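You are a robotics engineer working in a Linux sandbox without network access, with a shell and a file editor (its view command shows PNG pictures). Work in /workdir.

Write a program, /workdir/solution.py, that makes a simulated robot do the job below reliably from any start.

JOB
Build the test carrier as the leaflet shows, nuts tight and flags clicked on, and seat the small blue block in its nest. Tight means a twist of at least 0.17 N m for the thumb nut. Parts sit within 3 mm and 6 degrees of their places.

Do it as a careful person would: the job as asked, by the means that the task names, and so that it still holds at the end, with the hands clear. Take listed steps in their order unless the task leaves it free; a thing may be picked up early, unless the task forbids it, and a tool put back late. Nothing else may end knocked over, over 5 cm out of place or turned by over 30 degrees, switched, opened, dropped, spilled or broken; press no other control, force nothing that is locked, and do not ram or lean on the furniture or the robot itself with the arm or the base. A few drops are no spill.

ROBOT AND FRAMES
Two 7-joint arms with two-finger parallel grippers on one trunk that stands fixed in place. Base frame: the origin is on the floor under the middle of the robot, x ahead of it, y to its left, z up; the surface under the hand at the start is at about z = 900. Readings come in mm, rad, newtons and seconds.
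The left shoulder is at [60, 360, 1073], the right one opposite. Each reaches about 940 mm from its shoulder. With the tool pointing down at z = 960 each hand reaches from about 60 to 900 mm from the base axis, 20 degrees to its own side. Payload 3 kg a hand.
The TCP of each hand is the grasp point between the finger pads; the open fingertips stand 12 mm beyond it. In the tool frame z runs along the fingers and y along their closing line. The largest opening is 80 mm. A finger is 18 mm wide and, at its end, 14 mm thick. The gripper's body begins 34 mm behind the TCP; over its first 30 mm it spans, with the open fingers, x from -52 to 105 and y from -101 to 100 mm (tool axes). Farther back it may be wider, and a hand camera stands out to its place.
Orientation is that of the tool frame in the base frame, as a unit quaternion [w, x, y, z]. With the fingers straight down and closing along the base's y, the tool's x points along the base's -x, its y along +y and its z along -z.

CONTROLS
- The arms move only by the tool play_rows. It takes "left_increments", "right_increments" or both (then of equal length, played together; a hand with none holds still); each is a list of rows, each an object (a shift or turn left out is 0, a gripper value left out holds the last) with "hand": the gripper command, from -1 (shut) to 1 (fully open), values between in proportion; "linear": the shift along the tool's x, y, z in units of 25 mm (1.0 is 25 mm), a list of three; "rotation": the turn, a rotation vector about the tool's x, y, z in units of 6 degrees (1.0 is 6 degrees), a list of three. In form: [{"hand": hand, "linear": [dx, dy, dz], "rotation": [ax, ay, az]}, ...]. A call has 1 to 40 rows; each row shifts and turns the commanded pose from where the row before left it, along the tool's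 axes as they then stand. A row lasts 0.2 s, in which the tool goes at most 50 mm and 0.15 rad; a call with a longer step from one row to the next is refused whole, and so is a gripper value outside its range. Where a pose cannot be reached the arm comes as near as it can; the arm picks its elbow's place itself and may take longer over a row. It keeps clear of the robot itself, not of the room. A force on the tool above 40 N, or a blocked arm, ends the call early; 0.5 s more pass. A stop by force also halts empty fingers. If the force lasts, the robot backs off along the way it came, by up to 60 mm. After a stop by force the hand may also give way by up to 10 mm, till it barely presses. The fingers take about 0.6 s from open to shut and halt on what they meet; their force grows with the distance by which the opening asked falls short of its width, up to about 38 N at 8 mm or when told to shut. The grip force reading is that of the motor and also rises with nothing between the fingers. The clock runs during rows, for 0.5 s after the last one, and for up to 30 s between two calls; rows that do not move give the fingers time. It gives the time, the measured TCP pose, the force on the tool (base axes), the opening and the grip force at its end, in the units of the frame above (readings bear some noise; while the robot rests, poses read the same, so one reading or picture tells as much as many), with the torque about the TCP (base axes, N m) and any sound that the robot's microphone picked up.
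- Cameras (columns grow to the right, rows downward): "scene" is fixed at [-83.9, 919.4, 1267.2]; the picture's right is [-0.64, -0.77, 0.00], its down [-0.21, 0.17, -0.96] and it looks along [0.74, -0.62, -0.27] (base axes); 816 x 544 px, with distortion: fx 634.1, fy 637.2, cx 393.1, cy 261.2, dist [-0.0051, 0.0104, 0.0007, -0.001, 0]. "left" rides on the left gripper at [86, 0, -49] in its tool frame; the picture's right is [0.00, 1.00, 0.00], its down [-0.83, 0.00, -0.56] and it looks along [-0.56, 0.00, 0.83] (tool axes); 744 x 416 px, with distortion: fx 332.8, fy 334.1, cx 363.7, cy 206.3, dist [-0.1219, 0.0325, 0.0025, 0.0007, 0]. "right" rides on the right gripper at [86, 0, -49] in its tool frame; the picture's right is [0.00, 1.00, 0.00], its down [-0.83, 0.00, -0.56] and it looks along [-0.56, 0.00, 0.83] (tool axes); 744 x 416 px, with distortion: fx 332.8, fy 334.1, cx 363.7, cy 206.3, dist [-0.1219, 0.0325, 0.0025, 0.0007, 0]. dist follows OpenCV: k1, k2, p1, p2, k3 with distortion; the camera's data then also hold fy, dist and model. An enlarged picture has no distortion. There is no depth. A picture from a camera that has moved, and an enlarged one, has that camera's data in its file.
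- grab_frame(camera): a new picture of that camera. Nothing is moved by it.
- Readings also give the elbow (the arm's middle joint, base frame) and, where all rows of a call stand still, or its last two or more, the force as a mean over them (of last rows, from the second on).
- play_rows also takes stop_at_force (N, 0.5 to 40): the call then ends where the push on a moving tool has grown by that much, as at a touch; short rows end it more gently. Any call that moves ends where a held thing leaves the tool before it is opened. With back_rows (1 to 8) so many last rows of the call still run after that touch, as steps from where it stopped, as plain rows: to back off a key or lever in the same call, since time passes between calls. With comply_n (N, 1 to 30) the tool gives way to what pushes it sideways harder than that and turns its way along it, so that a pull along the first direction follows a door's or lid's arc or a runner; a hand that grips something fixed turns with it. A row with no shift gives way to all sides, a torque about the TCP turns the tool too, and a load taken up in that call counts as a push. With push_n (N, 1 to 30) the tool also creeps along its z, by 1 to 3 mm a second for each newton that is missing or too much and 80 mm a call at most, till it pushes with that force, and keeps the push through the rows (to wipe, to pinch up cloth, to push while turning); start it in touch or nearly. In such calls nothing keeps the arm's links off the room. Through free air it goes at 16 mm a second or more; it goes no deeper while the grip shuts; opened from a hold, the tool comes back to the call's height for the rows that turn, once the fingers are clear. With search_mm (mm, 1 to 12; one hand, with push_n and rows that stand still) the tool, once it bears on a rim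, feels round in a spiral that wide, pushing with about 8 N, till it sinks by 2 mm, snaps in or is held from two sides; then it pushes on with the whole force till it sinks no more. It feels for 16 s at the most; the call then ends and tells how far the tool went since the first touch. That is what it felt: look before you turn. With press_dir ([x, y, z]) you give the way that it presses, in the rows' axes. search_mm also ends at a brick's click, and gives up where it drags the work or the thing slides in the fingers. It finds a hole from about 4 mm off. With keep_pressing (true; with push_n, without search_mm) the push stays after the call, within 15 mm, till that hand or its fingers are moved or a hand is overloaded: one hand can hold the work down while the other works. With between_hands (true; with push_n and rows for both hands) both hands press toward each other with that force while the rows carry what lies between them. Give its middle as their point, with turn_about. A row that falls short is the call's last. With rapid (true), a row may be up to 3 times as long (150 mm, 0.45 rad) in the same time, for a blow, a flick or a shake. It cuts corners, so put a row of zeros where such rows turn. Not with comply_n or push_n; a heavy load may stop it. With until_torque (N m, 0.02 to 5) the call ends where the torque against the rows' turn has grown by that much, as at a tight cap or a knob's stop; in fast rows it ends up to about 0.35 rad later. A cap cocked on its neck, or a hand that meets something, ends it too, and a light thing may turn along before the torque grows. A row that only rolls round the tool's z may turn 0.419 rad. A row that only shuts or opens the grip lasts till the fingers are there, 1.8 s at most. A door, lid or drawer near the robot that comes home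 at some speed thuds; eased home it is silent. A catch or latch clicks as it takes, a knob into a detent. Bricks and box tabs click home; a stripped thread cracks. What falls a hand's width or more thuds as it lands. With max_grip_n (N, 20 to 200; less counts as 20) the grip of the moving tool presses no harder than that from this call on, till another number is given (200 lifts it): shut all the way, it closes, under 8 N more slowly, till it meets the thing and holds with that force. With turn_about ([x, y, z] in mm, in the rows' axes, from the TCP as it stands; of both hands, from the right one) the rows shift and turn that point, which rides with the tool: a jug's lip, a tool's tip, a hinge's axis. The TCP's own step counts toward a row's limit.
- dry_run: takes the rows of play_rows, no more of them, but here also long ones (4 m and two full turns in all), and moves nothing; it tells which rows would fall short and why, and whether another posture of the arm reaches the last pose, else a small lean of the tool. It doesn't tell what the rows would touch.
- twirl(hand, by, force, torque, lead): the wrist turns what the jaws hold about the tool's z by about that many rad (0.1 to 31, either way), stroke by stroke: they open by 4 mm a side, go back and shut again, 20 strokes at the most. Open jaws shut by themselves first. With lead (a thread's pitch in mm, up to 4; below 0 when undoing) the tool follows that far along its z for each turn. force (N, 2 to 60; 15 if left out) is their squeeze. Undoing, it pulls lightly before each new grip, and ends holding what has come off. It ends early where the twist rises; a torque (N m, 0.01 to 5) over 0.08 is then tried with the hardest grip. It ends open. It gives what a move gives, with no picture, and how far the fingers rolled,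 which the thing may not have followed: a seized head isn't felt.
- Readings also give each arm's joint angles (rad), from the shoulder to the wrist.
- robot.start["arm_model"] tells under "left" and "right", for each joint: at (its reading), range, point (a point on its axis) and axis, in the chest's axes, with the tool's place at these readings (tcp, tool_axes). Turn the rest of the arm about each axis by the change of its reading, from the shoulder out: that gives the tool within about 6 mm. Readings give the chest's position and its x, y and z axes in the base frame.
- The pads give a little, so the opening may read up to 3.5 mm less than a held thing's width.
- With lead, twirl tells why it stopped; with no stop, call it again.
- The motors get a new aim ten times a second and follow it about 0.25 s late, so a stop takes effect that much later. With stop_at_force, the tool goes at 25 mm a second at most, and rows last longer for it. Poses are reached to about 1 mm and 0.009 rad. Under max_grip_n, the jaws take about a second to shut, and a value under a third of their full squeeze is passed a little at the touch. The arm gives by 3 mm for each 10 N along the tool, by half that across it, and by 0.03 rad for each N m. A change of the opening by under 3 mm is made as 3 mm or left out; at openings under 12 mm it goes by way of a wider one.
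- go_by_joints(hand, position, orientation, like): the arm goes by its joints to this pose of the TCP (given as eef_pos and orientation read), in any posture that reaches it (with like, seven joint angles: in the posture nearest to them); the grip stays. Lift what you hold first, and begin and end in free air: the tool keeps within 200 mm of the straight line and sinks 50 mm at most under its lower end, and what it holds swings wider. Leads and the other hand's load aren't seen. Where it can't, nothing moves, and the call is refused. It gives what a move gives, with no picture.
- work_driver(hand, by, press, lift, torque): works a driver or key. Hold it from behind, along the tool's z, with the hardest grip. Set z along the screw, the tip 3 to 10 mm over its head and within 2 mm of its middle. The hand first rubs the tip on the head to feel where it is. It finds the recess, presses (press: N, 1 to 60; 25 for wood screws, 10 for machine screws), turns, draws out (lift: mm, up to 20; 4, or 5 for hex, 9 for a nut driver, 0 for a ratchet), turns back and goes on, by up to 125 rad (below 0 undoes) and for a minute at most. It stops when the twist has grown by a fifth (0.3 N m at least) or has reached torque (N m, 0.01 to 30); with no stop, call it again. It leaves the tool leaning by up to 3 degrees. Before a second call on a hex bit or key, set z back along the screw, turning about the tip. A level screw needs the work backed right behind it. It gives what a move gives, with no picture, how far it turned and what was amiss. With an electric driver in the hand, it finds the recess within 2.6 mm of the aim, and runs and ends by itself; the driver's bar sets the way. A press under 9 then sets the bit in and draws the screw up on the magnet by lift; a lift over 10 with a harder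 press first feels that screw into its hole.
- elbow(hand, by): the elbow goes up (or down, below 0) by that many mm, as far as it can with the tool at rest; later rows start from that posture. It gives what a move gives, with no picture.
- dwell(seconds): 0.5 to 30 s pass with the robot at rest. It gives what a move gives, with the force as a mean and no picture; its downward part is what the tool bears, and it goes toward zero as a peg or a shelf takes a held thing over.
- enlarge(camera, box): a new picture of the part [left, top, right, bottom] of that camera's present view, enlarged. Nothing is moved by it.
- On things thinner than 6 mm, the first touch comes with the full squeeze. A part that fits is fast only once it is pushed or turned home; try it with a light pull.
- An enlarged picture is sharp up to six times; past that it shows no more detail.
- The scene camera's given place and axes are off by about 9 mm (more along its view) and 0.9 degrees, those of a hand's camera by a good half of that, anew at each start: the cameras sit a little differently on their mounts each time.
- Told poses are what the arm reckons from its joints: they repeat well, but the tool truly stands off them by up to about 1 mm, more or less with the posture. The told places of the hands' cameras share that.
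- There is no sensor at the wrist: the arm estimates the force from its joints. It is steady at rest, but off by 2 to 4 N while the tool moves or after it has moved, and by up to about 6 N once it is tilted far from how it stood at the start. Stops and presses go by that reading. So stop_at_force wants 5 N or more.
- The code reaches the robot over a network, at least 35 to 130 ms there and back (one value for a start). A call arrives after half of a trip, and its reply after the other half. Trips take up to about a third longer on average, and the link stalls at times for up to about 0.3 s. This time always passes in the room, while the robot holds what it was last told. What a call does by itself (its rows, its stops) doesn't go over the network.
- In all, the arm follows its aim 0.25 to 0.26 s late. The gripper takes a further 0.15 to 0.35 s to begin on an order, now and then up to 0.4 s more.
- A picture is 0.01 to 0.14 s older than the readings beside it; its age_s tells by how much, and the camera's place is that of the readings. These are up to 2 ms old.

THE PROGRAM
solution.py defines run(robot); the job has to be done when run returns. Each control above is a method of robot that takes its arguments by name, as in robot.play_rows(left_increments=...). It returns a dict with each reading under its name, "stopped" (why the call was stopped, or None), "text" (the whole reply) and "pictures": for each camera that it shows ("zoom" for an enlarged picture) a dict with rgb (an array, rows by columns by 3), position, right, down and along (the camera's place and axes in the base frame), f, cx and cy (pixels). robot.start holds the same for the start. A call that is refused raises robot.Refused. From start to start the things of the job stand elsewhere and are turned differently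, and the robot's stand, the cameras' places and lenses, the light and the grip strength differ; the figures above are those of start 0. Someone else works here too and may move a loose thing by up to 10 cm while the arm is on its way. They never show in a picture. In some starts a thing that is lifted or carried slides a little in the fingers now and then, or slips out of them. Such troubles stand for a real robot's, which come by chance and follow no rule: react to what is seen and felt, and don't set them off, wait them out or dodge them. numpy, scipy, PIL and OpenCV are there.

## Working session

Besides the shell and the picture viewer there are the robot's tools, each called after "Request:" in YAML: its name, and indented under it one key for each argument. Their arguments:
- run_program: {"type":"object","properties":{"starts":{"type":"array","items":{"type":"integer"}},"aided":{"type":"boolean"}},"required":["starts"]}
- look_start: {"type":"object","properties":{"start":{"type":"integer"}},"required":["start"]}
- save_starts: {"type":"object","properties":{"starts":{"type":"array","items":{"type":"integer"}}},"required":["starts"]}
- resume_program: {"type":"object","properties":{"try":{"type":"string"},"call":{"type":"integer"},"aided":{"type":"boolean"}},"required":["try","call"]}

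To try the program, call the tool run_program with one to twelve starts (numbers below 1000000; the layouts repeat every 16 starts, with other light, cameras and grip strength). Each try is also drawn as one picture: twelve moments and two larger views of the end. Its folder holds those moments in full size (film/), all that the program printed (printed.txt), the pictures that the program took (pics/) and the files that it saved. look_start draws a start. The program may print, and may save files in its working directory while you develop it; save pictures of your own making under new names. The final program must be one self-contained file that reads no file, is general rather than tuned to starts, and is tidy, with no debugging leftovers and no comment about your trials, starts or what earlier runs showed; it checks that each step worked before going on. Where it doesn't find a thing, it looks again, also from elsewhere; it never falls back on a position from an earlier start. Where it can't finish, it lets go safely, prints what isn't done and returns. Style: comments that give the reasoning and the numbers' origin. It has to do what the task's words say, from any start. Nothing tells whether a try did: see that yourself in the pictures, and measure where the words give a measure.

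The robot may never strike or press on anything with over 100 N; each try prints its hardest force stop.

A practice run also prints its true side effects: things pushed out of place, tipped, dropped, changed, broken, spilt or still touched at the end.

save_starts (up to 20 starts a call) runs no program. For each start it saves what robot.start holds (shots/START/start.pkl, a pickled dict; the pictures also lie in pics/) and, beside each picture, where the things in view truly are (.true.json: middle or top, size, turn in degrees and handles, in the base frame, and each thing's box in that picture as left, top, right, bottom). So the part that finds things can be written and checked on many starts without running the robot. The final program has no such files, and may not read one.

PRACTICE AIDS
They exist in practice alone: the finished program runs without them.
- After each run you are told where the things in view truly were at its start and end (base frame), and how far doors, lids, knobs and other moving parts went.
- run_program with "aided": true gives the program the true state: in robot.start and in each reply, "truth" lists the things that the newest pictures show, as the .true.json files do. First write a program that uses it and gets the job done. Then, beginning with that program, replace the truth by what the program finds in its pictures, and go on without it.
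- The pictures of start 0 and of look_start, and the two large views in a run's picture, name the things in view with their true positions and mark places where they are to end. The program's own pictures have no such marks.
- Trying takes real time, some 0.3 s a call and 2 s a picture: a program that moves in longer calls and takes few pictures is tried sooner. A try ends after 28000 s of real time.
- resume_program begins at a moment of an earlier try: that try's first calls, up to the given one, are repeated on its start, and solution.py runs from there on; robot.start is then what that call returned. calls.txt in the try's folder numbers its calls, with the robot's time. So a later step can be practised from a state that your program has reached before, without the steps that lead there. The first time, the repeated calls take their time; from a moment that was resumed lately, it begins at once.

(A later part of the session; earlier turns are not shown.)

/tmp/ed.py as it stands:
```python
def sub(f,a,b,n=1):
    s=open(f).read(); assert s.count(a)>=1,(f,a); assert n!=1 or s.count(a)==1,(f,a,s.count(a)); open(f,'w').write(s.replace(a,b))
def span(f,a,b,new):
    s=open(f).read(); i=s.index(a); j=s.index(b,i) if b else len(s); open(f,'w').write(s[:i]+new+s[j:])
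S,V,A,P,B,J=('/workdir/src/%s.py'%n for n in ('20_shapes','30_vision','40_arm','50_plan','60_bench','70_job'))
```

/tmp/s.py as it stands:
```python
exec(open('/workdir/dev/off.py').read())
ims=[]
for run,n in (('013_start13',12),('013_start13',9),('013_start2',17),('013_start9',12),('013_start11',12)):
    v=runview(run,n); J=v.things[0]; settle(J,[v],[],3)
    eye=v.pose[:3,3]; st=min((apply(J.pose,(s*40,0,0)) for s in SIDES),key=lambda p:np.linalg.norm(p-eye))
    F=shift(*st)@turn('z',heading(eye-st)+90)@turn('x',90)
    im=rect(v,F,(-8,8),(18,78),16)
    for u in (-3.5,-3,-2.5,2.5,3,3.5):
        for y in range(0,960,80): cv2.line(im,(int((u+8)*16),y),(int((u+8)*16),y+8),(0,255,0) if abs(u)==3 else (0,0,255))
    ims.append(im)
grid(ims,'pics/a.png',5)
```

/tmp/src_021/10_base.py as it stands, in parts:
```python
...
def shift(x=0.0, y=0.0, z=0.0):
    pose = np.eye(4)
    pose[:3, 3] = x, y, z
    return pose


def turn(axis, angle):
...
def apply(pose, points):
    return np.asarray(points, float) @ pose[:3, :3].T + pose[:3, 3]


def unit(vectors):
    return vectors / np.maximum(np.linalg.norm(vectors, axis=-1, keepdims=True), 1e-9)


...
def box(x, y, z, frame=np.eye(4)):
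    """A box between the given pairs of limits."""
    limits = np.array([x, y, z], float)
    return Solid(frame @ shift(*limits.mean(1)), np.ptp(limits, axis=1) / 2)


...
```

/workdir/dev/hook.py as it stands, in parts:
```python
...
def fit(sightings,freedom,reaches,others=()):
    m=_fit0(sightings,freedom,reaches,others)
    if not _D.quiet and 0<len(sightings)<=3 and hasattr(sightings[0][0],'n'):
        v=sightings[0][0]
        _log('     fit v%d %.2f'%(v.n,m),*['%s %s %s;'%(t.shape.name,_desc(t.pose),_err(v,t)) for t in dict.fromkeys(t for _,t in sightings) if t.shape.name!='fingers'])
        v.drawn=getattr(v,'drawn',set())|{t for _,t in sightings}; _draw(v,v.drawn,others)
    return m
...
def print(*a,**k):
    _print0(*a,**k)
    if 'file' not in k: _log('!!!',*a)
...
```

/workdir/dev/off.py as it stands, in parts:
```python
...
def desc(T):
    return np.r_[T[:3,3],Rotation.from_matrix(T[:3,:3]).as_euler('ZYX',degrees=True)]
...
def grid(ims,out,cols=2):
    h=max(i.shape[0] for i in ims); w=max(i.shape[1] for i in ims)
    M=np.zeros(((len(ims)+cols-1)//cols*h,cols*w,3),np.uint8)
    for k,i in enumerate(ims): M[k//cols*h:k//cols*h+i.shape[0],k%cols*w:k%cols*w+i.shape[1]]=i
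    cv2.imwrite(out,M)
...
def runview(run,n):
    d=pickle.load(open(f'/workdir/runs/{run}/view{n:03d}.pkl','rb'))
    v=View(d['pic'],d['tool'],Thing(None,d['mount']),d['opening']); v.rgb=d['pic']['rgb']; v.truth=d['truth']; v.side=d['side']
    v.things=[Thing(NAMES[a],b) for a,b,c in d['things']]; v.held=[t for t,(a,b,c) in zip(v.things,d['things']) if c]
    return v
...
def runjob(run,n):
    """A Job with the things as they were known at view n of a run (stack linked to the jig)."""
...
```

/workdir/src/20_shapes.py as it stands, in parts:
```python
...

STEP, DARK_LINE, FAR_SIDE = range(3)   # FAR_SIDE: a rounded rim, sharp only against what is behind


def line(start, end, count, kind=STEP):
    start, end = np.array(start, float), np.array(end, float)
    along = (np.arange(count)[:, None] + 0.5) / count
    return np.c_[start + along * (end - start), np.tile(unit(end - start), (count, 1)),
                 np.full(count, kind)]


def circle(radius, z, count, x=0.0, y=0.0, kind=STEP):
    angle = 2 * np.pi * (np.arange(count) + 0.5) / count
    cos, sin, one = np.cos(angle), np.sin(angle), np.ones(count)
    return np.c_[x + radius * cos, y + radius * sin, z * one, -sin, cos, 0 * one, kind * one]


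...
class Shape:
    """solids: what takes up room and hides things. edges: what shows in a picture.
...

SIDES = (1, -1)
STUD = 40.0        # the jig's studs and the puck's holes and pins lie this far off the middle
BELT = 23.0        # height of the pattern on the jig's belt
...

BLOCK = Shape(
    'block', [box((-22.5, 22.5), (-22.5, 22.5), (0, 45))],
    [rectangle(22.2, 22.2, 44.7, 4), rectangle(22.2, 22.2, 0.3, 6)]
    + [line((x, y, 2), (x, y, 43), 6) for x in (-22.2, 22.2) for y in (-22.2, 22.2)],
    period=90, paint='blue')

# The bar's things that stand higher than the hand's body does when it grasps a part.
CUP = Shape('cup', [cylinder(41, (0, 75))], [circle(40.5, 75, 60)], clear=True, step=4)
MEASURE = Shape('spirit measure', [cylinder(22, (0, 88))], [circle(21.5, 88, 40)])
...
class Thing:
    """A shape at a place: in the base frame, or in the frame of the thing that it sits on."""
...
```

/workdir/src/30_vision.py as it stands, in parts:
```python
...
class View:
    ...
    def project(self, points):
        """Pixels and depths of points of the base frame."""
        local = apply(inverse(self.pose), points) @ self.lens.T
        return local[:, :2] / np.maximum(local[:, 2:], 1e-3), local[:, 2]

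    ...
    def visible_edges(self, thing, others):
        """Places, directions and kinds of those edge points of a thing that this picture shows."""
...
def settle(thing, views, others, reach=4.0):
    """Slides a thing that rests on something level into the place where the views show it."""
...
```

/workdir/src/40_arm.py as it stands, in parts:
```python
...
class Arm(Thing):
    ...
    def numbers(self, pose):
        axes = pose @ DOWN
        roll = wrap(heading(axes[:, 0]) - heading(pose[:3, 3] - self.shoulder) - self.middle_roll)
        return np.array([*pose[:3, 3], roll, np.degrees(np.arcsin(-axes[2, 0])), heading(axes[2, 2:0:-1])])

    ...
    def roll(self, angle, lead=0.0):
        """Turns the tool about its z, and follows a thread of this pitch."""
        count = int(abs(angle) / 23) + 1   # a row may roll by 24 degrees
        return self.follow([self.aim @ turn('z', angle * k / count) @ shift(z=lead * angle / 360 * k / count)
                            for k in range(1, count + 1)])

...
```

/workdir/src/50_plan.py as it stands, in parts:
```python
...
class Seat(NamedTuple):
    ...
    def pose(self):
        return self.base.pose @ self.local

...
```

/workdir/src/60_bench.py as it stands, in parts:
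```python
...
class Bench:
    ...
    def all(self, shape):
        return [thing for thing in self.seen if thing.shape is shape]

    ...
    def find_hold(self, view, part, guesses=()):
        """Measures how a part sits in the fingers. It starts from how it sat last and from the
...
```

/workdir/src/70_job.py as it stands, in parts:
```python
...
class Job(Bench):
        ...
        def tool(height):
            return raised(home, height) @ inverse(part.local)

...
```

View /tmp/a.png

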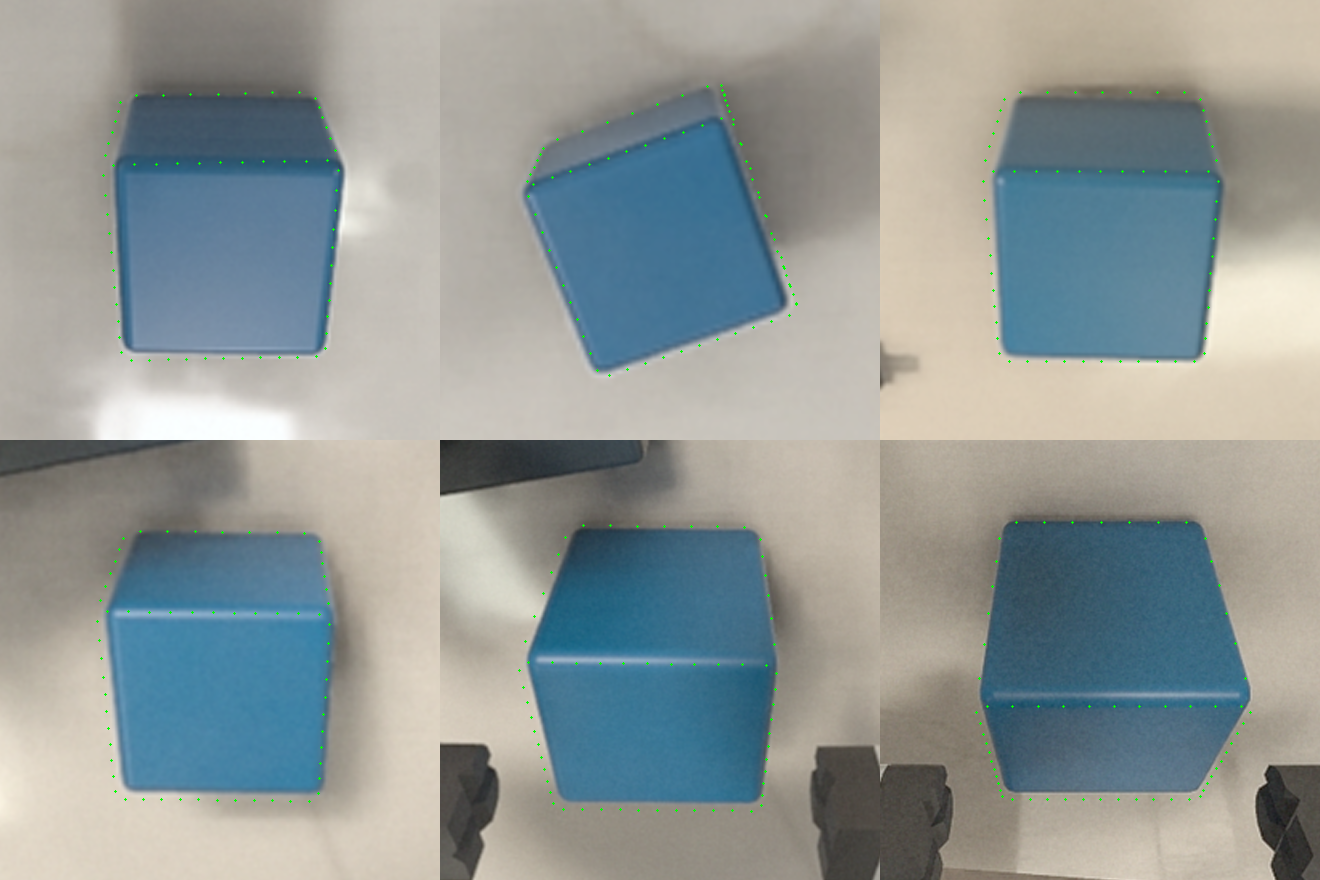

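```bash
cd /workdir; export OMP_NUM_THREADS=1 OPENBLAS_NUM_THREADS=1; cp -r src /tmp/src_022; cat > /tmp/e.py <<'E'
exec(open('/tmp/ed.py').read())
sub(S,'''SIDES = (1, -1)
STUD = 40.0 ''','''class RoundedCube(Shape):
    """A cube with rounded edges, of which only the outline shows sharply."""

    def __init__(self, name, size, rounding, paint):
        half = size / 2
        super().__init__(name, [box((-half, half), (-half, half), (0, size))], [np.zeros((0, 7))], (), 90, paint)
        self.rounding, self.core = rounding, half - rounding

    def seen_from(self, eye):
        edges = []
        for axis, a, b, side in itertools.product(range(3), SIDES, SIDES, SIDES):
            along, outward = np.roll([(1, 0, 0), (0, a, b)], axis, 1)
            middle = self.core * outward + (0, 0, self.height / 2)
            towards = (eye - middle) * (1 - along)
            sine = self.rounding / np.linalg.norm(towards)
            normal = sine * unit(towards) + side * np.sqrt(1 - sine ** 2) * np.cross(along, unit(towards))
            if (normal * outward >= 0).all():   # the line of sight grazes this edge's quarter round
                edges.append(line(*[middle + self.rounding * normal + s * self.core * along for s in SIDES], 12))
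        return np.vstack(edges)


STUD = 40.0 ''')
sub(S,'''STEP, DARK_LINE, FAR_SIDE = range(3)   # FAR_SIDE: a rounded rim, sharp only against what is behind
''','''STEP, DARK_LINE, FAR_SIDE = range(3)   # FAR_SIDE: a rounded rim, sharp only against what is behind
SIDES = (1, -1)
''')
span(S,"BLOCK = Shape(","\n# The bar's things","BLOCK = RoundedCube('block', 45, 3, 'blue')\n")
E
python /tmp/e.py; cat > /tmp/b.py <<'E'
exec(open('/workdir/dev/off.py').read())
import re
sets=[('022_start37',(73,74,75)),('022_start37',(77,78,79)),('022_start37',(72,)),('022_start59',(72,)),('022_start39',(95,)),('022_start39',(96,)),('022_start61',(73,)),('022_start61',(72,))]
V={(r,n):runview(r,n) for r,ns in sets for n in ns}
for r_ in (2,2.5,3,3.5,4):
    B=RoundedCube('block',45,r_,'blue'); out=[]
    for run,ns in sets:
        vs=[V[run,n] for n in ns]; tr=[t for t in vs[0].truth if t['name']=='small block'][0]
        T=shift(*tr['centre'][:2],900)@turn('z',tr['yaw']); b=Thing(B,T); oth=[t for t in vs[0].things if t.shape is not BLOCK]
        m=settle(b,vs,oth); p=b.pose
        m2=fit([(v,b) for v in vs],{b:(2,2,3,10,10,3)},(2.5,1.5,1),oth)
        out.append('%.2f/%.2f z%.1f'%(m,m2,apply(b.pose,(0,0,22.5))[2]-922.5))
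    print(r_,*out,sep=' | ')
E
python /tmp/b.py
```

```text
2 | 0.72/0.75 z-0.6 | 0.62/0.67 z-0.9 | 0.56/1.00 z-3.3 | 0.56/0.88 z-3.2 | 0.51/0.89 z-3.4 | 0.50/1.00 z-2.6 | 0.51/1.00 z-1.5 | 0.56/1.00 z-2.8
2.5 | 0.73/0.78 z-0.4 | 0.70/0.76 z-0.4 | 0.89/1.00 z-2.6 | 0.61/0.86 z-2.7 | 0.60/0.90 z-2.7 | 0.58/1.00 z-2.0 | 0.50/1.00 z-1.2 | 0.74/1.00 z-2.1
3 | 0.75/0.81 z-0.3 | 0.73/0.80 z-0.6 | 0.97/1.00 z-1.9 | 0.90/0.89 z-2.1 | 0.85/0.90 z-2.0 | 0.60/1.00 z-1.5 | 0.61/1.00 z-0.9 | 1.00/1.00 z-1.4
3.5 | 0.76/0.81 z0.0 | 0.78/0.79 z-0.8 | 1.00/1.00 z-1.2 | 0.88/0.93 z-1.5 | 0.86/0.90 z-1.5 | 0.68/0.97 z-1.0 | 1.00/1.00 z-0.5 | 1.00/1.00 z-0.8
4 | 0.76/0.70 z0.7 | 0.71/0.77 z-1.2 | 1.00/1.00 z-0.5 | 0.89/1.00 z-1.0 | 0.88/0.96 z-1.0 | 0.94/0.97 z-0.5 | 1.00/1.00 z-0.2 | 1.00/1.00 z-0.2
```

```bash
cd /workdir; export OMP_NUM_THREADS=1 OPENBLAS_NUM_THREADS=1; cat > /tmp/b.py <<'E'
exec(open('/workdir/dev/off.py').read())
import re
sets=[]
for run in sorted(os.listdir('runs')):
    if not run.startswith(('021','022')): continue
    L=open(f'runs/{run}/log.txt').read().split('\n')
    for l in L:
        m=re.match(r'\s+fit v(\d+) \S+ block \[(.*?)\]',l)
        if m and abs(float(m[2].split()[2])-900)<.1 and (run,int(m[1])) not in sets and sum(r==run for r,_ in sets)<1: sets+=[(run,int(m[1])),(run,int(m[1])-1)]
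V={k:runview(*k) for k in sets}; print(len(V))
for size,r_ in ((45,3),(45,3.5),(45,4),(45,4.5),(45,5),(44.5,3),(44.5,3.5),(44.5,4),(44,3),(44,2)):
    B=RoundedCube('block',size,r_,'blue'); out=[]
    for k,v in V.items():
        tr=[t for t in v.truth if t['name']=='small block']
        if not tr or tr[0]['tilt']: continue
        tr=tr[0]
        T=shift(*tr['centre'][:2],922.5-size/2)@turn('z',tr['yaw']); b=Thing(B,T); oth=[t for t in v.things if t.shape is not BLOCK]
        m=settle(b,[v],oth); p=b.pose
        m2=fit([(v,b)],{b:(2,2,3,10,10,3)},(2.5,1.5,1),oth)
        out.append((m,m2,apply(b.pose,(0,0,size/2))[2]-922.5,np.degrees(np.arccos(b.pose[2,2]))))
    out=np.array(out); print(size,r_,'mean',out.mean(0),'min',out.min(0),'near z',out[::2,2].mean().round(2),'far z',out[1::2,2].mean().round(2))
E
python /tmp/b.py
```

```text
34
45 3 mean [ 0.77  0.86 -1.2   0.59] min [ 0.    0.   -2.39  0.  ] near z -1.04 far z -1.36
45 3.5 mean [ 0.82  0.86 -0.74  0.63] min [ 0.    0.   -1.68  0.  ] near z -0.59 far z -0.89
45 4 mean [ 0.85  0.86 -0.28  0.77] min [ 0.    0.   -1.15  0.  ] near z -0.15 far z -0.4
45 4.5 mean [0.85 0.85 0.17 0.9 ] min [ 0.   0.  -0.8  0. ] near z 0.22 far z 0.13
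45 5 mean [0.77 0.85 0.61 1.09] min [ 0.    0.   -0.51  0.  ] near z 0.59 far z 0.64
44.5 3 mean [ 0.86  0.86 -0.07  0.59] min [ 0.    0.   -0.73  0.  ] near z -0.02 far z -0.12
44.5 3.5 mean [0.85 0.86 0.36 0.74] min [ 0.    0.   -0.62  0.  ] near z 0.36 far z 0.35
44.5 4 mean [0.77 0.86 0.82 0.92] min [ 0.    0.   -0.32  0.  ] near z 0.76 far z 0.88
44 3 mean [0.76 0.86 1.06 0.71] min [ 0.   0.  -0.2  0. ] near z 0.99 far z 1.13
44 2 mean [0.87 0.86 0.04 0.6 ] min [ 0.    0.   -0.88  0.  ] near z 0.03 far z 0.04
```

```bash
cd /workdir; sed -i "s/RoundedCube('block', 45, 3, 'blue')/RoundedCube('block', 44.5, 3, 'blue')/" src/20_shapes.py; L=runs/022_start39/log.txt; n=$(grep -n "pick block" $L | head -1 | cut -d: -f1); sed -n "$n,\$p" $L | grep -v "play_ n\|look [0-9]" | cut -c1-200 | head -70; echo; grep -n "place block" $L
```

```text
> pick block [1378 real, 46 cpu]
> choose_grasp block [1378 real, 46 cpu]
    grasp left yaw 180 bends [0 0 0 0 0 0 0] room 13.4 cost 0.1
    recheck v95 jig 0.8; cup 1.2; block 1.2; ERR [-0.5 -0.1  0.5] yaw 0.4 truetilt 0
     fit v96 0.52 block [659.3  57.  900.   69.6   0.   -0. ] ERR [-0.7 -0.   0.5] yaw 0.6 truetilt 0;
!!! Setback: the block has moved.
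> relocate block [1389 real, 46 cpu]
> search [1389 real, 46 cpu]
    recheck v97 jig 0.5; cup 0.5;
     fit v97 0.80 block [661.   56.  897.5  69.5   0.4  -1.9] ERR [ 0.4 -0.6 -2. ] yaw 0.5 truetilt 0;
    recheck v97 jig 0.0; cup 0.0; block 0.0; ERR [ 0.4 -0.6 -2. ] yaw 0.5 truetilt 0
    found block [661.   56.  897.5  69.5   0.4  -1.9] truth [([660.0, 57.0, 922.0], -111.0, 0)]
> pick block [1407 real, 49 cpu]
> choose_grasp block [1407 real, 49 cpu]
    grasp left yaw 0 bends [0 0 0 0 0 0 0] room 8.7 cost 0.2
    recheck v100 jig 0.4; cup 1.5; block 0.4; ERR [ 0.3 -0.3 -2. ] yaw 0.4 truetilt 0
     fit v101 0.76 block [661.8  58.6 897.5  69.2   0.4  -1.9] ERR [ 1.1  2.  -2. ] yaw 0.2 truetilt 0;
    hold v102 0.90 moved [-0.27  0.02 -0.02 -0.92  0.23  0.09] [ 661.6   58.3 1000.8   69.3    0.7   -0.8] ERR [ 1.4  2.7 -2.7] yaw 0.3 truetilt 0
> place block [1430 real, 49 cpu]
     fit v103 0.93 jig [610.  164.3 900.  170.    0.   -0. ] ERR [0.  0.3 0.5] yaw 0.0 truetilt 0; bracket [609.6 164.3 923.7 169.4   0.   -0. ] ERR [-0.4  0.3  0.2] yaw -0.6 truetilt 0; puck [609.5 1
    hold v103 0.95 moved [ 0.03 -0.02  0.03 -0.51 -0.12  0.29] [ 611.   164.7 1000.3  -10.4   -0.     0.8] ERR [ 2.9 -0.6 -2.2] yaw -0.4 truetilt 1
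> inspect block [1451 real, 50 cpu]
     fit v104 0.93 jig [609.9 164.  900.2 170.3   0.   -0. ] ERR [-0.1 -0.   0.7] yaw 0.3 truetilt 0; bracket [609.6 163.9 923.9 169.8   0.   -0. ] ERR [-0.4 -0.1  0.4] yaw -0.2 truetilt 0; puck [609.
     fit v104 0.52 block [609.3 163.9 952.8  -9.4  -0.   -0.4] ERR [-4.7  1.  -6.7] yaw -0.4 truetilt 20;
     fit v105 0.40 block [609.  164.3 954.2  -9.6  -0.5   0.1] ERR [-5.2  1.3 -5.3] yaw -0.6 truetilt 20;
> relocate block [1465 real, 50 cpu]
> search [1465 real, 50 cpu]
    recheck v108 jig 0.0; cup 1.0; bracket rest 0.2; washer rail 1.2; ERR [-0.   0.2  1.2] yaw 0.3 truetilt 0
     fit v108 0.54 block [614.  162.9 954.7  79.1   1.    4.8] ERR [ 1.9 -0.1 -4.9] yaw -1.9 truetilt 20;
    recheck v108 jig 0.0; cup 0.1; bracket rest 0.0; block MISSING; washer rail 0.0; ERR [-0.   0.3  1.2] yaw 0.3 truetilt 0 ERR [ 1.9 -0.1 -4.9] yaw -1.9 truetilt 20
    found block [614.  162.9 954.7  79.1   1.    4.8] truth [([614.0, 163.0, 982.0], 171.0, 20)]
!!! Setback: the block is not in its place.
> pick block [1477 real, 54 cpu]
> choose_grasp block [1477 real, 54 cpu]
    grasp left yaw 270 bends [0 0 0 0 0 0 0] room 14.0 cost 0.4
    recheck v111 jig 0.2; cup 1.2; bracket rest 0.5; block 1.4; washer rail MISSING; ERR [-0.1  0.1  1.2] yaw 0.1 truetilt 0 ERR [ 0.5 -0.  -4.9] yaw -1.8 truetilt 20
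     fit v112 0.46 block [611.  163.3 954.7  79.    1.    4.8] ERR [-1.   0.3 -4.9] yaw -2.0 truetilt 20;
!!! Setback: the block has moved.
> relocate block [1489 real, 54 cpu]
> search [1489 real, 54 cpu]
    recheck v113 jig 0.5; cup 1.5; bracket rest 0.7; washer rail 0.6; ERR [-0.3  0.6  1.2] yaw 0.3 truetilt 0
     fit v113 0.51 block [616.9 164.  958.6  86.8  -0.4   2.4] ERR [ 3.9  0.8 -0.9] yaw 5.8 truetilt 20;
    recheck v113 jig 0.0; cup 0.0; cup 0.4; bracket rest 0.0; block MISSING; washer rail 0.0; ERR [ 4.5  0.3 -2.5] yaw 6.1 truetilt 20
    found block [618.5 163.3 957.   87.1  -0.    0. ] truth [([614.0, 163.0, 982.0], 171.0, 20)]
> pick block [1504 real, 59 cpu]
> choose_grasp block [1504 real, 59 cpu]
    grasp left yaw 90 bends [0 0 0 0 0 0 0] room 18.0 cost 0.3
    recheck v116 jig 0.1; cup MISSING; cup MISSING; bracket rest 0.3; block MISSING; washer rail 0.4; ERR [ 4.5  0.3 -2.5] yaw 6.1 truetilt 20
!!! Setback: the block is not where it was.
> relocate block [1510 real, 60 cpu]
> search [1510 real, 60 cpu]
    recheck v117 jig 0.3; cup 0.8; cup 0.8; bracket rest 0.3; washer rail 0.5;
     fit v117 0.55 block [616.4 164.  954.7  84.3  -1.6   2.3] ERR [ 3.2  0.2 -4.9] yaw 3.3 truetilt 20;
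    recheck v117 jig 0.0; cup 0.0; cup 0.3; bracket rest 0.0; block MISSING; washer rail 0.0; ERR [ 3.2  0.2 -4.9] yaw 3.3 truetilt 20
    found block [616.4 164.  954.7  84.3  -1.6   2.3] truth [([614.0, 163.0, 982.0], 171.0, 20)]
> pick block [1525 real, 65 cpu]
> choose_grasp block [1525 real, 65 cpu]
    grasp left yaw 90 bends [0 0 0 0 0 0 0] room 12.8 cost 1.3
    recheck v120 jig 0.3; cup MISSING; cup 0.3; bracket rest 0.3; block MISSING; washer rail 0.4; ERR [ 3.2  0.2 -4.9] yaw 3.3 truetilt 20
!!! Setback: the block is not where it was.
> relocate block [1532 real, 65 cpu]
> search [1532 real, 65 cpu]
    recheck v121 jig 0.3; cup 0.2; cup 0.4; bracket rest 0.5; washer rail 0.4;
     fit v121 0.55 block [613.8 163.4 955.7  81.3  -0.4   6.4] ERR [ 2.2 -0.1 -4. ] yaw 0.3 truetilt 20;
    recheck v121 jig 0.0; cup 0.0; bracket rest 0.0; block 0.1; washer rail 0.0; ERR [-0.1  0.6  1.2] yaw 0.5 truetilt 0 ERR [ 2.1 -0.1 -4. ] yaw 0.2 truetilt 20
    found block [613.7 163.4 955.7  81.2  -0.4   6.4] truth [([614.0, 163.0, 982.0], 171.0, 20)]
> pick block [1546 real, 70 cpu]
> choose_grasp block [1546 real, 70 cpu]
    grasp left yaw 90 bends [0 0 0 0 0 0 0] room 17.9 cost 1.6
    recheck v124 jig 0.5; cup MISSING; bracket rest 0.4; block 1.3; washer rail 0.7; ERR [-0.6  0.6  1.2] yaw 0.2 truetilt 0 ERR [ 3.4 -0.  -4. ] yaw 0.3 truetilt 20

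642:> place block [1430 real, 49 cpu]
755:> place block [1569 real, 70 cpu]
771:> place block [1645 real, 71 cpu]
```

```bash
cd /workdir; sed -n 636,656p runs/022_start39/log.txt | cut -c1-230; echo ...;  sed -n 745,790p runs/022_start39/log.txt | cut -c1-230
```

```text
  #418 t854 l play_ n3 [659.9  60.  958.1 141.    0.1  -1.9] F [-0.5, 0.7, 2.2] w 60.1 (1s) 
  #419 t855 l play_ n4 stop10 [660.3  59.7 941.9 141.    0.1  -1.9] F [-0.6, 1.1, 2.8] w 60.1 (1s) 
  #420 t857 l play_ n1 hand0 [660.2  59.7 942.  141.    0.1  -1.7] F [-1.0, 1.2, 2.6] w 44.9 (2s) 
  #421 t862 l play_ n22 stop15 [ 661.    58.8 1045.3  141.     0.1   -1.7] F [-1.1, 1.1, -1.6] w 44.9 (7s) 
  #422 look 102 left
    hold v102 0.90 moved [-0.27  0.02 -0.02 -0.92  0.23  0.09] [ 661.6   58.3 1000.8   69.3    0.7   -0.8] ERR [ 1.4  2.7 -2.7] yaw 0.3 truetilt 0
> place block [1430 real, 49 cpu]
  #423 t866 l play_ n14 [ 610.6  164.3 1044.8   54.6   -0.5   -0.6] F [0.1, 0.2, -0.1] w 44.9 (5s) 
  #424 look 103 left
     fit v103 0.93 jig [610.  164.3 900.  170.    0.   -0. ] ERR [0.  0.3 0.5] yaw 0.0 truetilt 0; bracket [609.6 164.3 923.7 169.4   0.   -0. ] ERR [-0.4  0.3  0.2] yaw -0.6 truetilt 0; puck [609.5 164.2 944.6 -10.2  -0.    0. ] 
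    hold v103 0.95 moved [ 0.03 -0.02  0.03 -0.51 -0.12  0.29] [ 611.   164.7 1000.3  -10.4   -0.     0.8] ERR [ 2.9 -0.6 -2.2] yaw -0.4 truetilt 1
  #425 t868 l play_ n6 [ 609.8  164.6 1018.5   54.7   -0.6   -1.4] F [-0.3, 0.8, 0.7] w 44.9 (2s) 
  #426 t869 l play_ n3 [ 608.6  164.6 1015.7   54.7   -0.2   -1.1] F [0.3, 1.5, 0.8] w 44.9 (1s) 
  #427 t870 l play_ n5 stop6 [ 609.   164.6 1010.7   54.7   -0.1   -1.3] F [-0.3, 1.5, 4.3] w 44.9 (3s) 
  #428 t872 l play_ n5 stop10 [ 609.1  164.7 1009.2   54.7   -0.2   -1.2] F [-0.2, 1.0, 1.1] w 44.9 (5s) stopped in row 4 (left hand): the force on the tool changed by as much as was asked; the commanded pose now lies on the row's
  #429 t873 l play_ n1 hand54 [ 608.7  163.9 1009.2   54.8   -0.2   -1.2] F [-0.1, 1.2, 1.3] w 53.8 (2s) 
  #430 t875 l play_ n5 [ 608.6  163.8 1044.5   54.8   -0.2   -1.2] F [-0.6, 1.1, 0.6] w 53.8 (1s) 
> inspect block [1451 real, 50 cpu]
  #431 look 104 left
     fit v104 0.93 jig [609.9 164.  900.2 170.3   0.   -0. ] ERR [-0.1 -0.   0.7] yaw 0.3 truetilt 0; bracket [609.6 163.9 923.9 169.8   0.   -0. ] ERR [-0.4 -0.1  0.4] yaw -0.2 truetilt 0; puck [609.2 163.8 944.8  -9.9  -0.    0.
     fit v104 0.52 block [609.3 163.9 952.8  -9.4  -0.   -0.4] ERR [-4.7  1.  -6.7] yaw -0.4 truetilt 20;
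...
  #474 t957 l play_ n3 hand60 [ 619.5  162.6 1059.9 -124.4    0.1   -0.8] F [-0.1, 1.0, 1.7] w 59.7 (1s) 
  #475 t960 l play_ n10 stop10 [ 619.4  163.6 1016.3 -124.5    0.1   -0.8] F [0.2, 2.0, 3.5] w 59.7 (2s) 
  #476 look 125 left
     fit v125 0.55 block [615.  163.7 955.7  80.1  -0.4   6.4] ERR [ 3.4  0.1 -4. ] yaw -0.9 truetilt 20;
  #477 t961 l play_ n3 [ 619.8  162.4 1015.2 -125.3    0.2   -0.1] F [0.1, 0.4, 1.9] w 59.7 (1s) 
  #478 t962 l play_ n4 stop10 [ 619.   163.   999.4 -125.3    0.2   -0.1] F [1.1, 0.9, 2.6] w 59.7 (1s) 
  #479 t964 l play_ n1 hand0 [ 619.4  162.7  999.6 -125.3    0.2   -0. ] F [0.0, 1.3, 1.7] w 44.9 (3s) 
  #480 t968 l play_ n14 stop15 [ 619.3  162.7 1059.5 -125.3    0.2   -0. ] F [0.7, 1.0, -1.8] w 44.9 (4s) 
  #481 look 126 left
    hold v126 0.71 moved [ 0.48 -0.11  0.34  0.37  0.21 -0.06] [ 615.8  163.7 1014.9   80.3   -0.4    5.9] ERR [ 5.1  0.1 -4.8] yaw -0.7 truetilt 20
> place block [1569 real, 70 cpu]
  #482 t969 l play_ n3 [ 607.4  164.4 1044.9 -125.3    6.    -0.1] F [0.9, 1.7, 1.7] w 44.9 (2s) 
  #483 look 127 left
     fit v127 0.90 jig [609.7 164.3 899.9 170.5   0.    0. ] ERR [-0.3  0.3  0.4] yaw 0.5 truetilt 0; bracket [609.5 164.2 923.6 169.9   0.    0. ] ERR [-0.5  0.2  0.1] yaw -0.1 truetilt 0; puck [609.6 164.  944.6  -9.8  -0.    0.
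    hold v127 0.74 moved [-0.69  0.06 -2.55 -0.21 -2.66  0.7 ] [ 605.6  165.  1002.6   79.4   -0.3    2.8] ERR [ 2.7 -0.3 -1.9] yaw -0.6 truetilt 14
  #484 t971 l play_ n6 [ 609.5  163.4 1019.3 -124.3    8.7    0. ] F [0.6, 1.6, 7.4] w 44.9 (4s) 
  #485 t972 l play_ n3 [ 610.6  163.1 1017.9 -124.7    9.     0.1] F [2.5, -0.4, 15.3] w 44.9 (3s) 
  #486 t974 l play_ n5 stop6 [ 610.6  163.8 1016.7 -124.9    9.1    0.2] F [1.2, 1.8, 2.6] w 44.9 (3s) stopped in row 4 (left hand): the force on the tool changed by as much as was asked; the commanded pose now lies on the row's l
  #487 t975 l play_ n2 stop12 [ 610.2  164.  1016.6 -124.9    8.7    0.4] F [3.2, 0.5, 11.0] w 44.9 (3s) 
> ease_past block [1586 real, 71 cpu]
  #488 t980 l play_ n24 [ 610.9  163.8 1014.8 -124.8    9.     0.3] F [4.6, 0.3, 11.7] w 44.9 (13s) 
  #489 t986 l play_ n24 [ 610.7  163.8 1014.3 -124.6    9.     0.3] F [4.3, 1.5, 11.8] w 44.9 (14s) 
  #490 t991 l play_ n24 [ 610.1  163.5 1014.4 -124.6    9.1    0.2] F [4.0, 2.2, 11.1] w 44.9 (14s) 
  #491 t996 l play_ n24 [ 609.3  163.2 1014.7 -124.5    9.2    0.4] F [5.5, -1.1, 11.6] w 44.9 (14s) 
  #492 t998 l play_ n8 stop15 [ 609.2  164.2 1043.7 -124.7    9.1    0.3] F [0.3, 1.3, -1.9] w 44.9 (4s) 
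!!! Setback: the block does not go on.
> place block [1645 real, 71 cpu]
  #493 t1000 l play_ n3 [ 608.7  164.2 1042.7 -124.5    8.4    0.4] F [0.5, 1.9, -0.3] w 44.9 (1s) 
  #494 look 128 left
     fit v128 0.86 jig [609.6 164.2 899.9 170.4   0.    0. ] ERR [-0.4  0.2  0.4] yaw 0.4 truetilt 0; bracket [609.5 164.1 923.7 170.    0.    0. ] ERR [-0.5  0.1  0.2] yaw -0.0 truetilt 0; puck [609.7 163.8 944.7 -10.   -0.    0.
    hold v128 0.85 moved [ -0.82   0.01   0.57  -0.17 -21.46  -0.57] [ 594.4  166.2 1002.6   80.7    0.5   21.8] ERR [-0.3  0.1 -3.5] yaw -0.3 truetilt 24
  #495 t1002 l play_ n9 [ 607.6  164.2 1017.  -125.3   29.9   -0.1] F [0.1, 0.3, 1.6] w 44.9 (4s) 
  #496 t1004 l play_ n3 [ 607.7  164.  1013.4 -125.5   30.2   -0.5] F [0.2, 0.2, 1.1] w 44.9 (1s) 
  #497 t1005 l play_ n5 stop6 [ 608.2  164.2 1007.1 -125.6   30.3   -0.5] F [0.4, 0.6, 1.6] w 44.9 (2s) 
  #498 t1006 l play_ n3 stop10 [ 609.3  163.5  999.  -125.5   30.6   -0.4] F [5.2, 0.1, 2.6] w 44.9 (3s) 
  #499 t1008 l play_ n1 hand54 [ 609.3  163.4  999.5 -125.5   30.6   -0.4] F [0.6, 0.5, 2.2] w 53.8 (3s) 
  #500 t1010 l play_ n5 [ 608.   163.7 1041.6 -125.3   30.3    0. ] F [-0.4, 0.1, -0.5] w 53.8 (1s) 
> inspect block [1661 real, 71 cpu]
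  #501 look 129 left
     fit v129 0.92 jig [609.8 164.3 900.4 170.2   0.    0. ] ERR [-0.2  0.3  0.9] yaw 0.2 truetilt 0; bracket [609.9 164.2 924.1 169.7   0.   -0. ] ERR [-0.1  0.2  0.6] yaw -0.3 truetilt 0; puck [610.  163.9 945.2 -10.1  -0.    0.
     fit v129 0.89 block [609.6 163.8 950.4  80.1  -0.5  -0.8] ERR [-0.7  0.6 -3.1] yaw 0.1 truetilt 0;
  #502 t1011 l play_ n4 hand80 [ 596.8  177.6 1090.5 -131.1   20.2   -0.4] F [0.8, 1.2, 1.3] w 79.9 (1s) 
  #503 look 130 left
> inspect thumb nut [1665 real, 71 cpu]
  #504 look 131 left
     fit v131 0.90 jig [609.3 164.7 900.6 170.2   0.   -0. ] ERR [-0.7  0.7  1.1] yaw 0.2 truetilt 0; bracket [609.2 164.5 924.3 169.7   0.   -0. ] ERR [-0.8  0.5  0.8] yaw -0.3 truetilt 0; puck [609.5 164.1 945.5 -10.   -0.    0.
```

```bash
cd /workdir; python - <<'E'
import re,glob
for f in sorted(glob.glob('runs/0[12]*/log.txt')):
    L=open(f).read().split('\n'); what=''
    for i,l in enumerate(L):
        if l.startswith('>') and l.split()[1] in('pick','place'): what=l[2:].split('[')[0]
        m=re.match(r'\s+hold v(\d+) (\S+) moved \[(.*?)\] \[(.*?)\] (ERR \[(.*?)\])?',l)
        if m:
            mv=[float(x) for x in m[3].split()]; er=[float(x) for x in m[6].split()] if m[6] else [0,0,0]
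            if (max(map(abs,mv[:3]))>2 or max(map(abs,er))>2.5 or float(m[2])<0.72) and 'block' not in what: print(f.split('/')[1],what,l.strip()[:190])
        if 'RAISED' in l: print(f.split('/')[1],what,l.strip()[:160])
E
```

```text
018_start2 place bracket  hold v19 0.89 moved [ 0.21  0.06 -0.32 -0.05  1.08 -0.06] [ 534.9   51.   966.7 -100.6    1.1   -0.2] ERR [-0.1 -0.1  3.2] yaw 0.4 truetilt 3
019_start13 pick bracket  hold v12 0.83 moved [-0.54  0.02 -0.71 -0.02  8.95 -0.01] [488.8 196.4 993.4 165.   -9.   -0. ] ERR [-2.8 -0.7 -6.2] yaw -0.0 truetilt 0
019_start13 place bracket  hold v13 0.83 moved [-0.11  0.   -0.18  0.16  0.1  -0.11] [ 549.5   83.1  999.6 -168.3   -0.2    0.3] ERR [-2.4 -1.9 -6.9] yaw -0.3 truetilt 9
019_start13 place bracket  hold v14 0.83 moved [-0.01  0.   -0.03  0.13  0.01 -0.09] [ 552.1   82.8 1000.2 -168.    -0.1    0. ] ERR [-1.9 -1.2 -7.3] yaw -0.0 truetilt 9
019_start13 place bracket  hold v15 0.83 moved [ 0.01  0.    0.    0.19 -0.   -0.13] [ 552.4   82.3 1000.1 -168.3    0.     0.1] ERR [-1.6 -1.7 -6.4] yaw -0.3 truetilt 9
019_start13 place bracket  hold v16 0.83 moved [-0.03  0.   -0.05 -0.07  0.02  0.04] [ 551.4   83.7  999.9 -168.4    0.    -0.3] ERR [-1.6 -1.3 -6.6] yaw -0.4 truetilt 9
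019_start13 place bracket  hold v17 0.83 moved [ 0.03  0.    0.04  0.11 -0.01 -0.07] [ 552.9   82.7 1000.7 -168.3    0.2    0. ] ERR [-2.1 -1.3 -6.8] yaw -0.3 truetilt 9
019_start13 place bracket  hold v18 0.83 moved [ 0.09  0.    0.12  0.26  0.02 -0.17] [ 551.8   82.9  999.9 -168.3   -0.1    0.2] ERR [-2.2 -2.1 -6.6] yaw -0.3 truetilt 9
019_start13 place bracket  hold v19 0.86 moved [ 0.11  0.    0.15  0.04 -0.03 -0.02] [ 549.6   83.7  965.2 -168.1    0.    -0.3] ERR [-2.4 -1.3 -6.3] yaw -0.1 truetilt 9
019_start3 pick washer  hold v41 0.96 moved [ 0.33 -0.01  0.47 -0.31  3.6   0.16] [441.1 -32.  999.1  -0.4  -0.4  -3.6] ERR [ 0.1  3.1 -0.4] yaw -0.0 truetilt 1
019_start3 place washer  hold v42 0.95 moved [ 0.11 -0.   -0.01 -0.02  0.7   0.01] [530.1 -28.8 999.8  -0.4   0.1  -0.5] ERR [ 0.1  3.3 -0.7] yaw -0.0 truetilt 4
021_start34 place puck  hold v31 0.84 moved [-1.15  0.02  0.49  0.14 -0.92  0.02] [535.   54.5 964.8  78.8  -1.    0.1] ERR [ 0.   3.3 -0.2] yaw -0.2 truetilt 2
021_start34 pick thumb nut  #239 r play_rows RAISED a part has slipped out of the right hand [ 469.4 -240.8  967.2   -1.    -0.2    0.1] w 0.0 stopped in row 9 (right hand): the held thing
021_start37 pick bracket  #35 r play_rows RAISED a part has slipped out of the right hand [637.9 179.  991.5 -86.2  -0.2  13.3] w 16.3 stopped in row 19 (right hand): the held thing left
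021_start42 place spacer  hold v31 0.61 moved [-0.06  0.19  0.22 -0.32 19.56  0.04] [ 673.4   38.3 1000.2   -5.3  -10.    16.8] ERR [-1.1  1.1  3.8] yaw 0.0 truetilt 11
021_start44 place spacer  hold v25 1.00 moved [-0.21  0.01  2.56 -0.11  0.8  -0.  ] [573.4  39.8 997.6  11.1   0.7   0. ] ERR [ 0.5  0.8 -0.4] yaw -0.0 truetilt 1
022_start33 pick thumb nut  hold v58 0.58 moved [-0.11 -0.19  0.3   0.32  0.71  0.  ] [ 706.1 -244.9 1000.8   -0.1    0.7   -0.1] ERR [ 0.3  0.2 10.3] yaw -0.0 truetilt 1
022_start33 place thumb nut  hold v59 0.64 moved [ -0.6    0.02  -1.17   0.86 -30.61   0.21] [ 648.     7.9 1004.9   32.9  -25.9  -16.6] ERR [ 5.2 -0.9 12.6] yaw -0.0 truetilt 1
022_start33 place thumb nut  #255 r play_rows RAISED a part has slipped out of the right hand [ 639.1    8.5 1027.2  -76.8   28.1    1.4] w 0.0 stopped in row 5 (right hand): the held thing
022_start34 pick puck  hold v54 0.83 moved [-1.55  0.03  2.4  -0.47  0.28 -0.2 ] [ 529.4 -120.4  999.    71.2   -1.2   -0.5] ERR [ 0.2 -0.6  0. ] yaw 0.2 truetilt 0
022_start57 pick thumb nut  #151 l play_rows RAISED a part has slipped out of the left hand [ 393.6 -192.8  996.9 -136.     0.1    0.4] w 0.0 stopped in row 8 (left hand): the held thing l
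022_start62 pick spacer  hold v32 0.82 moved [-0.13 -0.08  0.36  0.45  0.11 -0.01] [ 477.8   27.1 1000.3   -0.6    2.2   -0.9] ERR [-2.9 -1.8  2.2] yaw -0.0 truetilt 0
022_start62 place spacer  hold v33 0.87 moved [-2.52  0.24  1.71 -0.01 -0.34 -0.04] [469.  102.9 997.6   4.5  -0.5   0.1] ERR [-1.  -0.2  0.6] yaw 0.0 truetilt 2
```

```bash
cd /workdir; export OMP_NUM_THREADS=1 OPENBLAS_NUM_THREADS=1; cat >> dev/off.py <<'E'
def crop(v,things,centre,r_mm=45,size=440,others=None):
    c,d=v.project(np.array([centre],float)); c=c[0]; r=r_mm*v.lens[0,0]/d[0]; z=size/(2*r); x0,y0=c[0]-r,c[1]-r
    im=cv2.warpAffine((255*(v.rgb[...,::-1]/255.)**0.7).astype(np.uint8),np.float32([[z,0,-x0*z],[0,z,-y0*z]]),(size,size),flags=cv2.INTER_CUBIC)
    for t,col in zip(things,((0,255,0),(0,0,255),(255,0,255),(255,255,0))*5):
        P=v.visible_edges(t,others or [])[0]
        if len(P):
            for u in v.project(P)[0]: cv2.circle(im,(int((u[0]-x0)*z),int((u[1]-y0)*z)),1,col,-1)
    return im
E
cat > /tmp/a.py <<'E'
exec(open('/workdir/dev/off.py').read())
ims=[]
for run,n in (('022_start33',58),('022_start33',59),('021_start42',30),('021_start42',31),('022_start62',32),('022_start62',33)):
    job,v=runjob(run,n); p,=v.held; a=job.arms[0]; ref=Thing(p.shape,p.pose)
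    t=time.time(); m=job.find_hold(v,p); print(run,n,m,time.time()-t,desc(p.pose),'tool tilt',a.numbers(a.pose)[4:])
    ims.append(crop(v,[p],v.tool[:3,3]-(0,0,12),38))
grid(ims,'/tmp/a.png',3)
E
python /tmp/a.py; grep -n "hold v3[01]" runs/021_start42/log.txt
```

```text
022_start33 58 0.5833333333333334 0.1872861385345459 [ 706.15 -244.87 1000.8    -0.13    0.7    -0.07] tool tilt [-0.14 -0.08]
022_start33 59 0.6379310344827587 0.1883540153503418 [ 648.      7.92 1004.95   32.86  -25.92  -16.61] tool tilt [-0.57  0.8 ]
021_start42 30 0.9166666666666666 0.006873369216918945 [840.07  75.97 999.18   5.15  -7.65  -4.2 ] tool tilt [12.94  9.69]
021_start42 31 0.6122448979591837 0.14994406700134277 [ 673.41   38.32 1000.25   -5.34   -9.98   16.82] tool tilt [12.82  0.86]
022_start62 32 0.8181818181818182 0.00627899169921875 [ 477.83   27.06 1000.25   -0.58    2.18   -0.95] tool tilt [0.2  1.32]
022_start62 33 0.8723404255319149 0.07792949676513672 [469.02 102.85 997.63   4.48  -0.49   0.12] tool tilt [-2.1   0.17]
180:    hold v30 0.92 moved [ 0.81 -0.22  1.42  0.71  0.18  0.16] [840.1  76.  999.2   5.2  -7.6  -4.2] ERR [-0.   1.5  0.1] yaw -0.0 truetilt 5
185:    hold v31 0.61 moved [-0.06  0.19  0.22 -0.32 19.56  0.04] [ 673.4   38.3 1000.2   -5.3  -10.    16.8] ERR [-1.1  1.1  3.8] yaw 0.0 truetilt 11
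```

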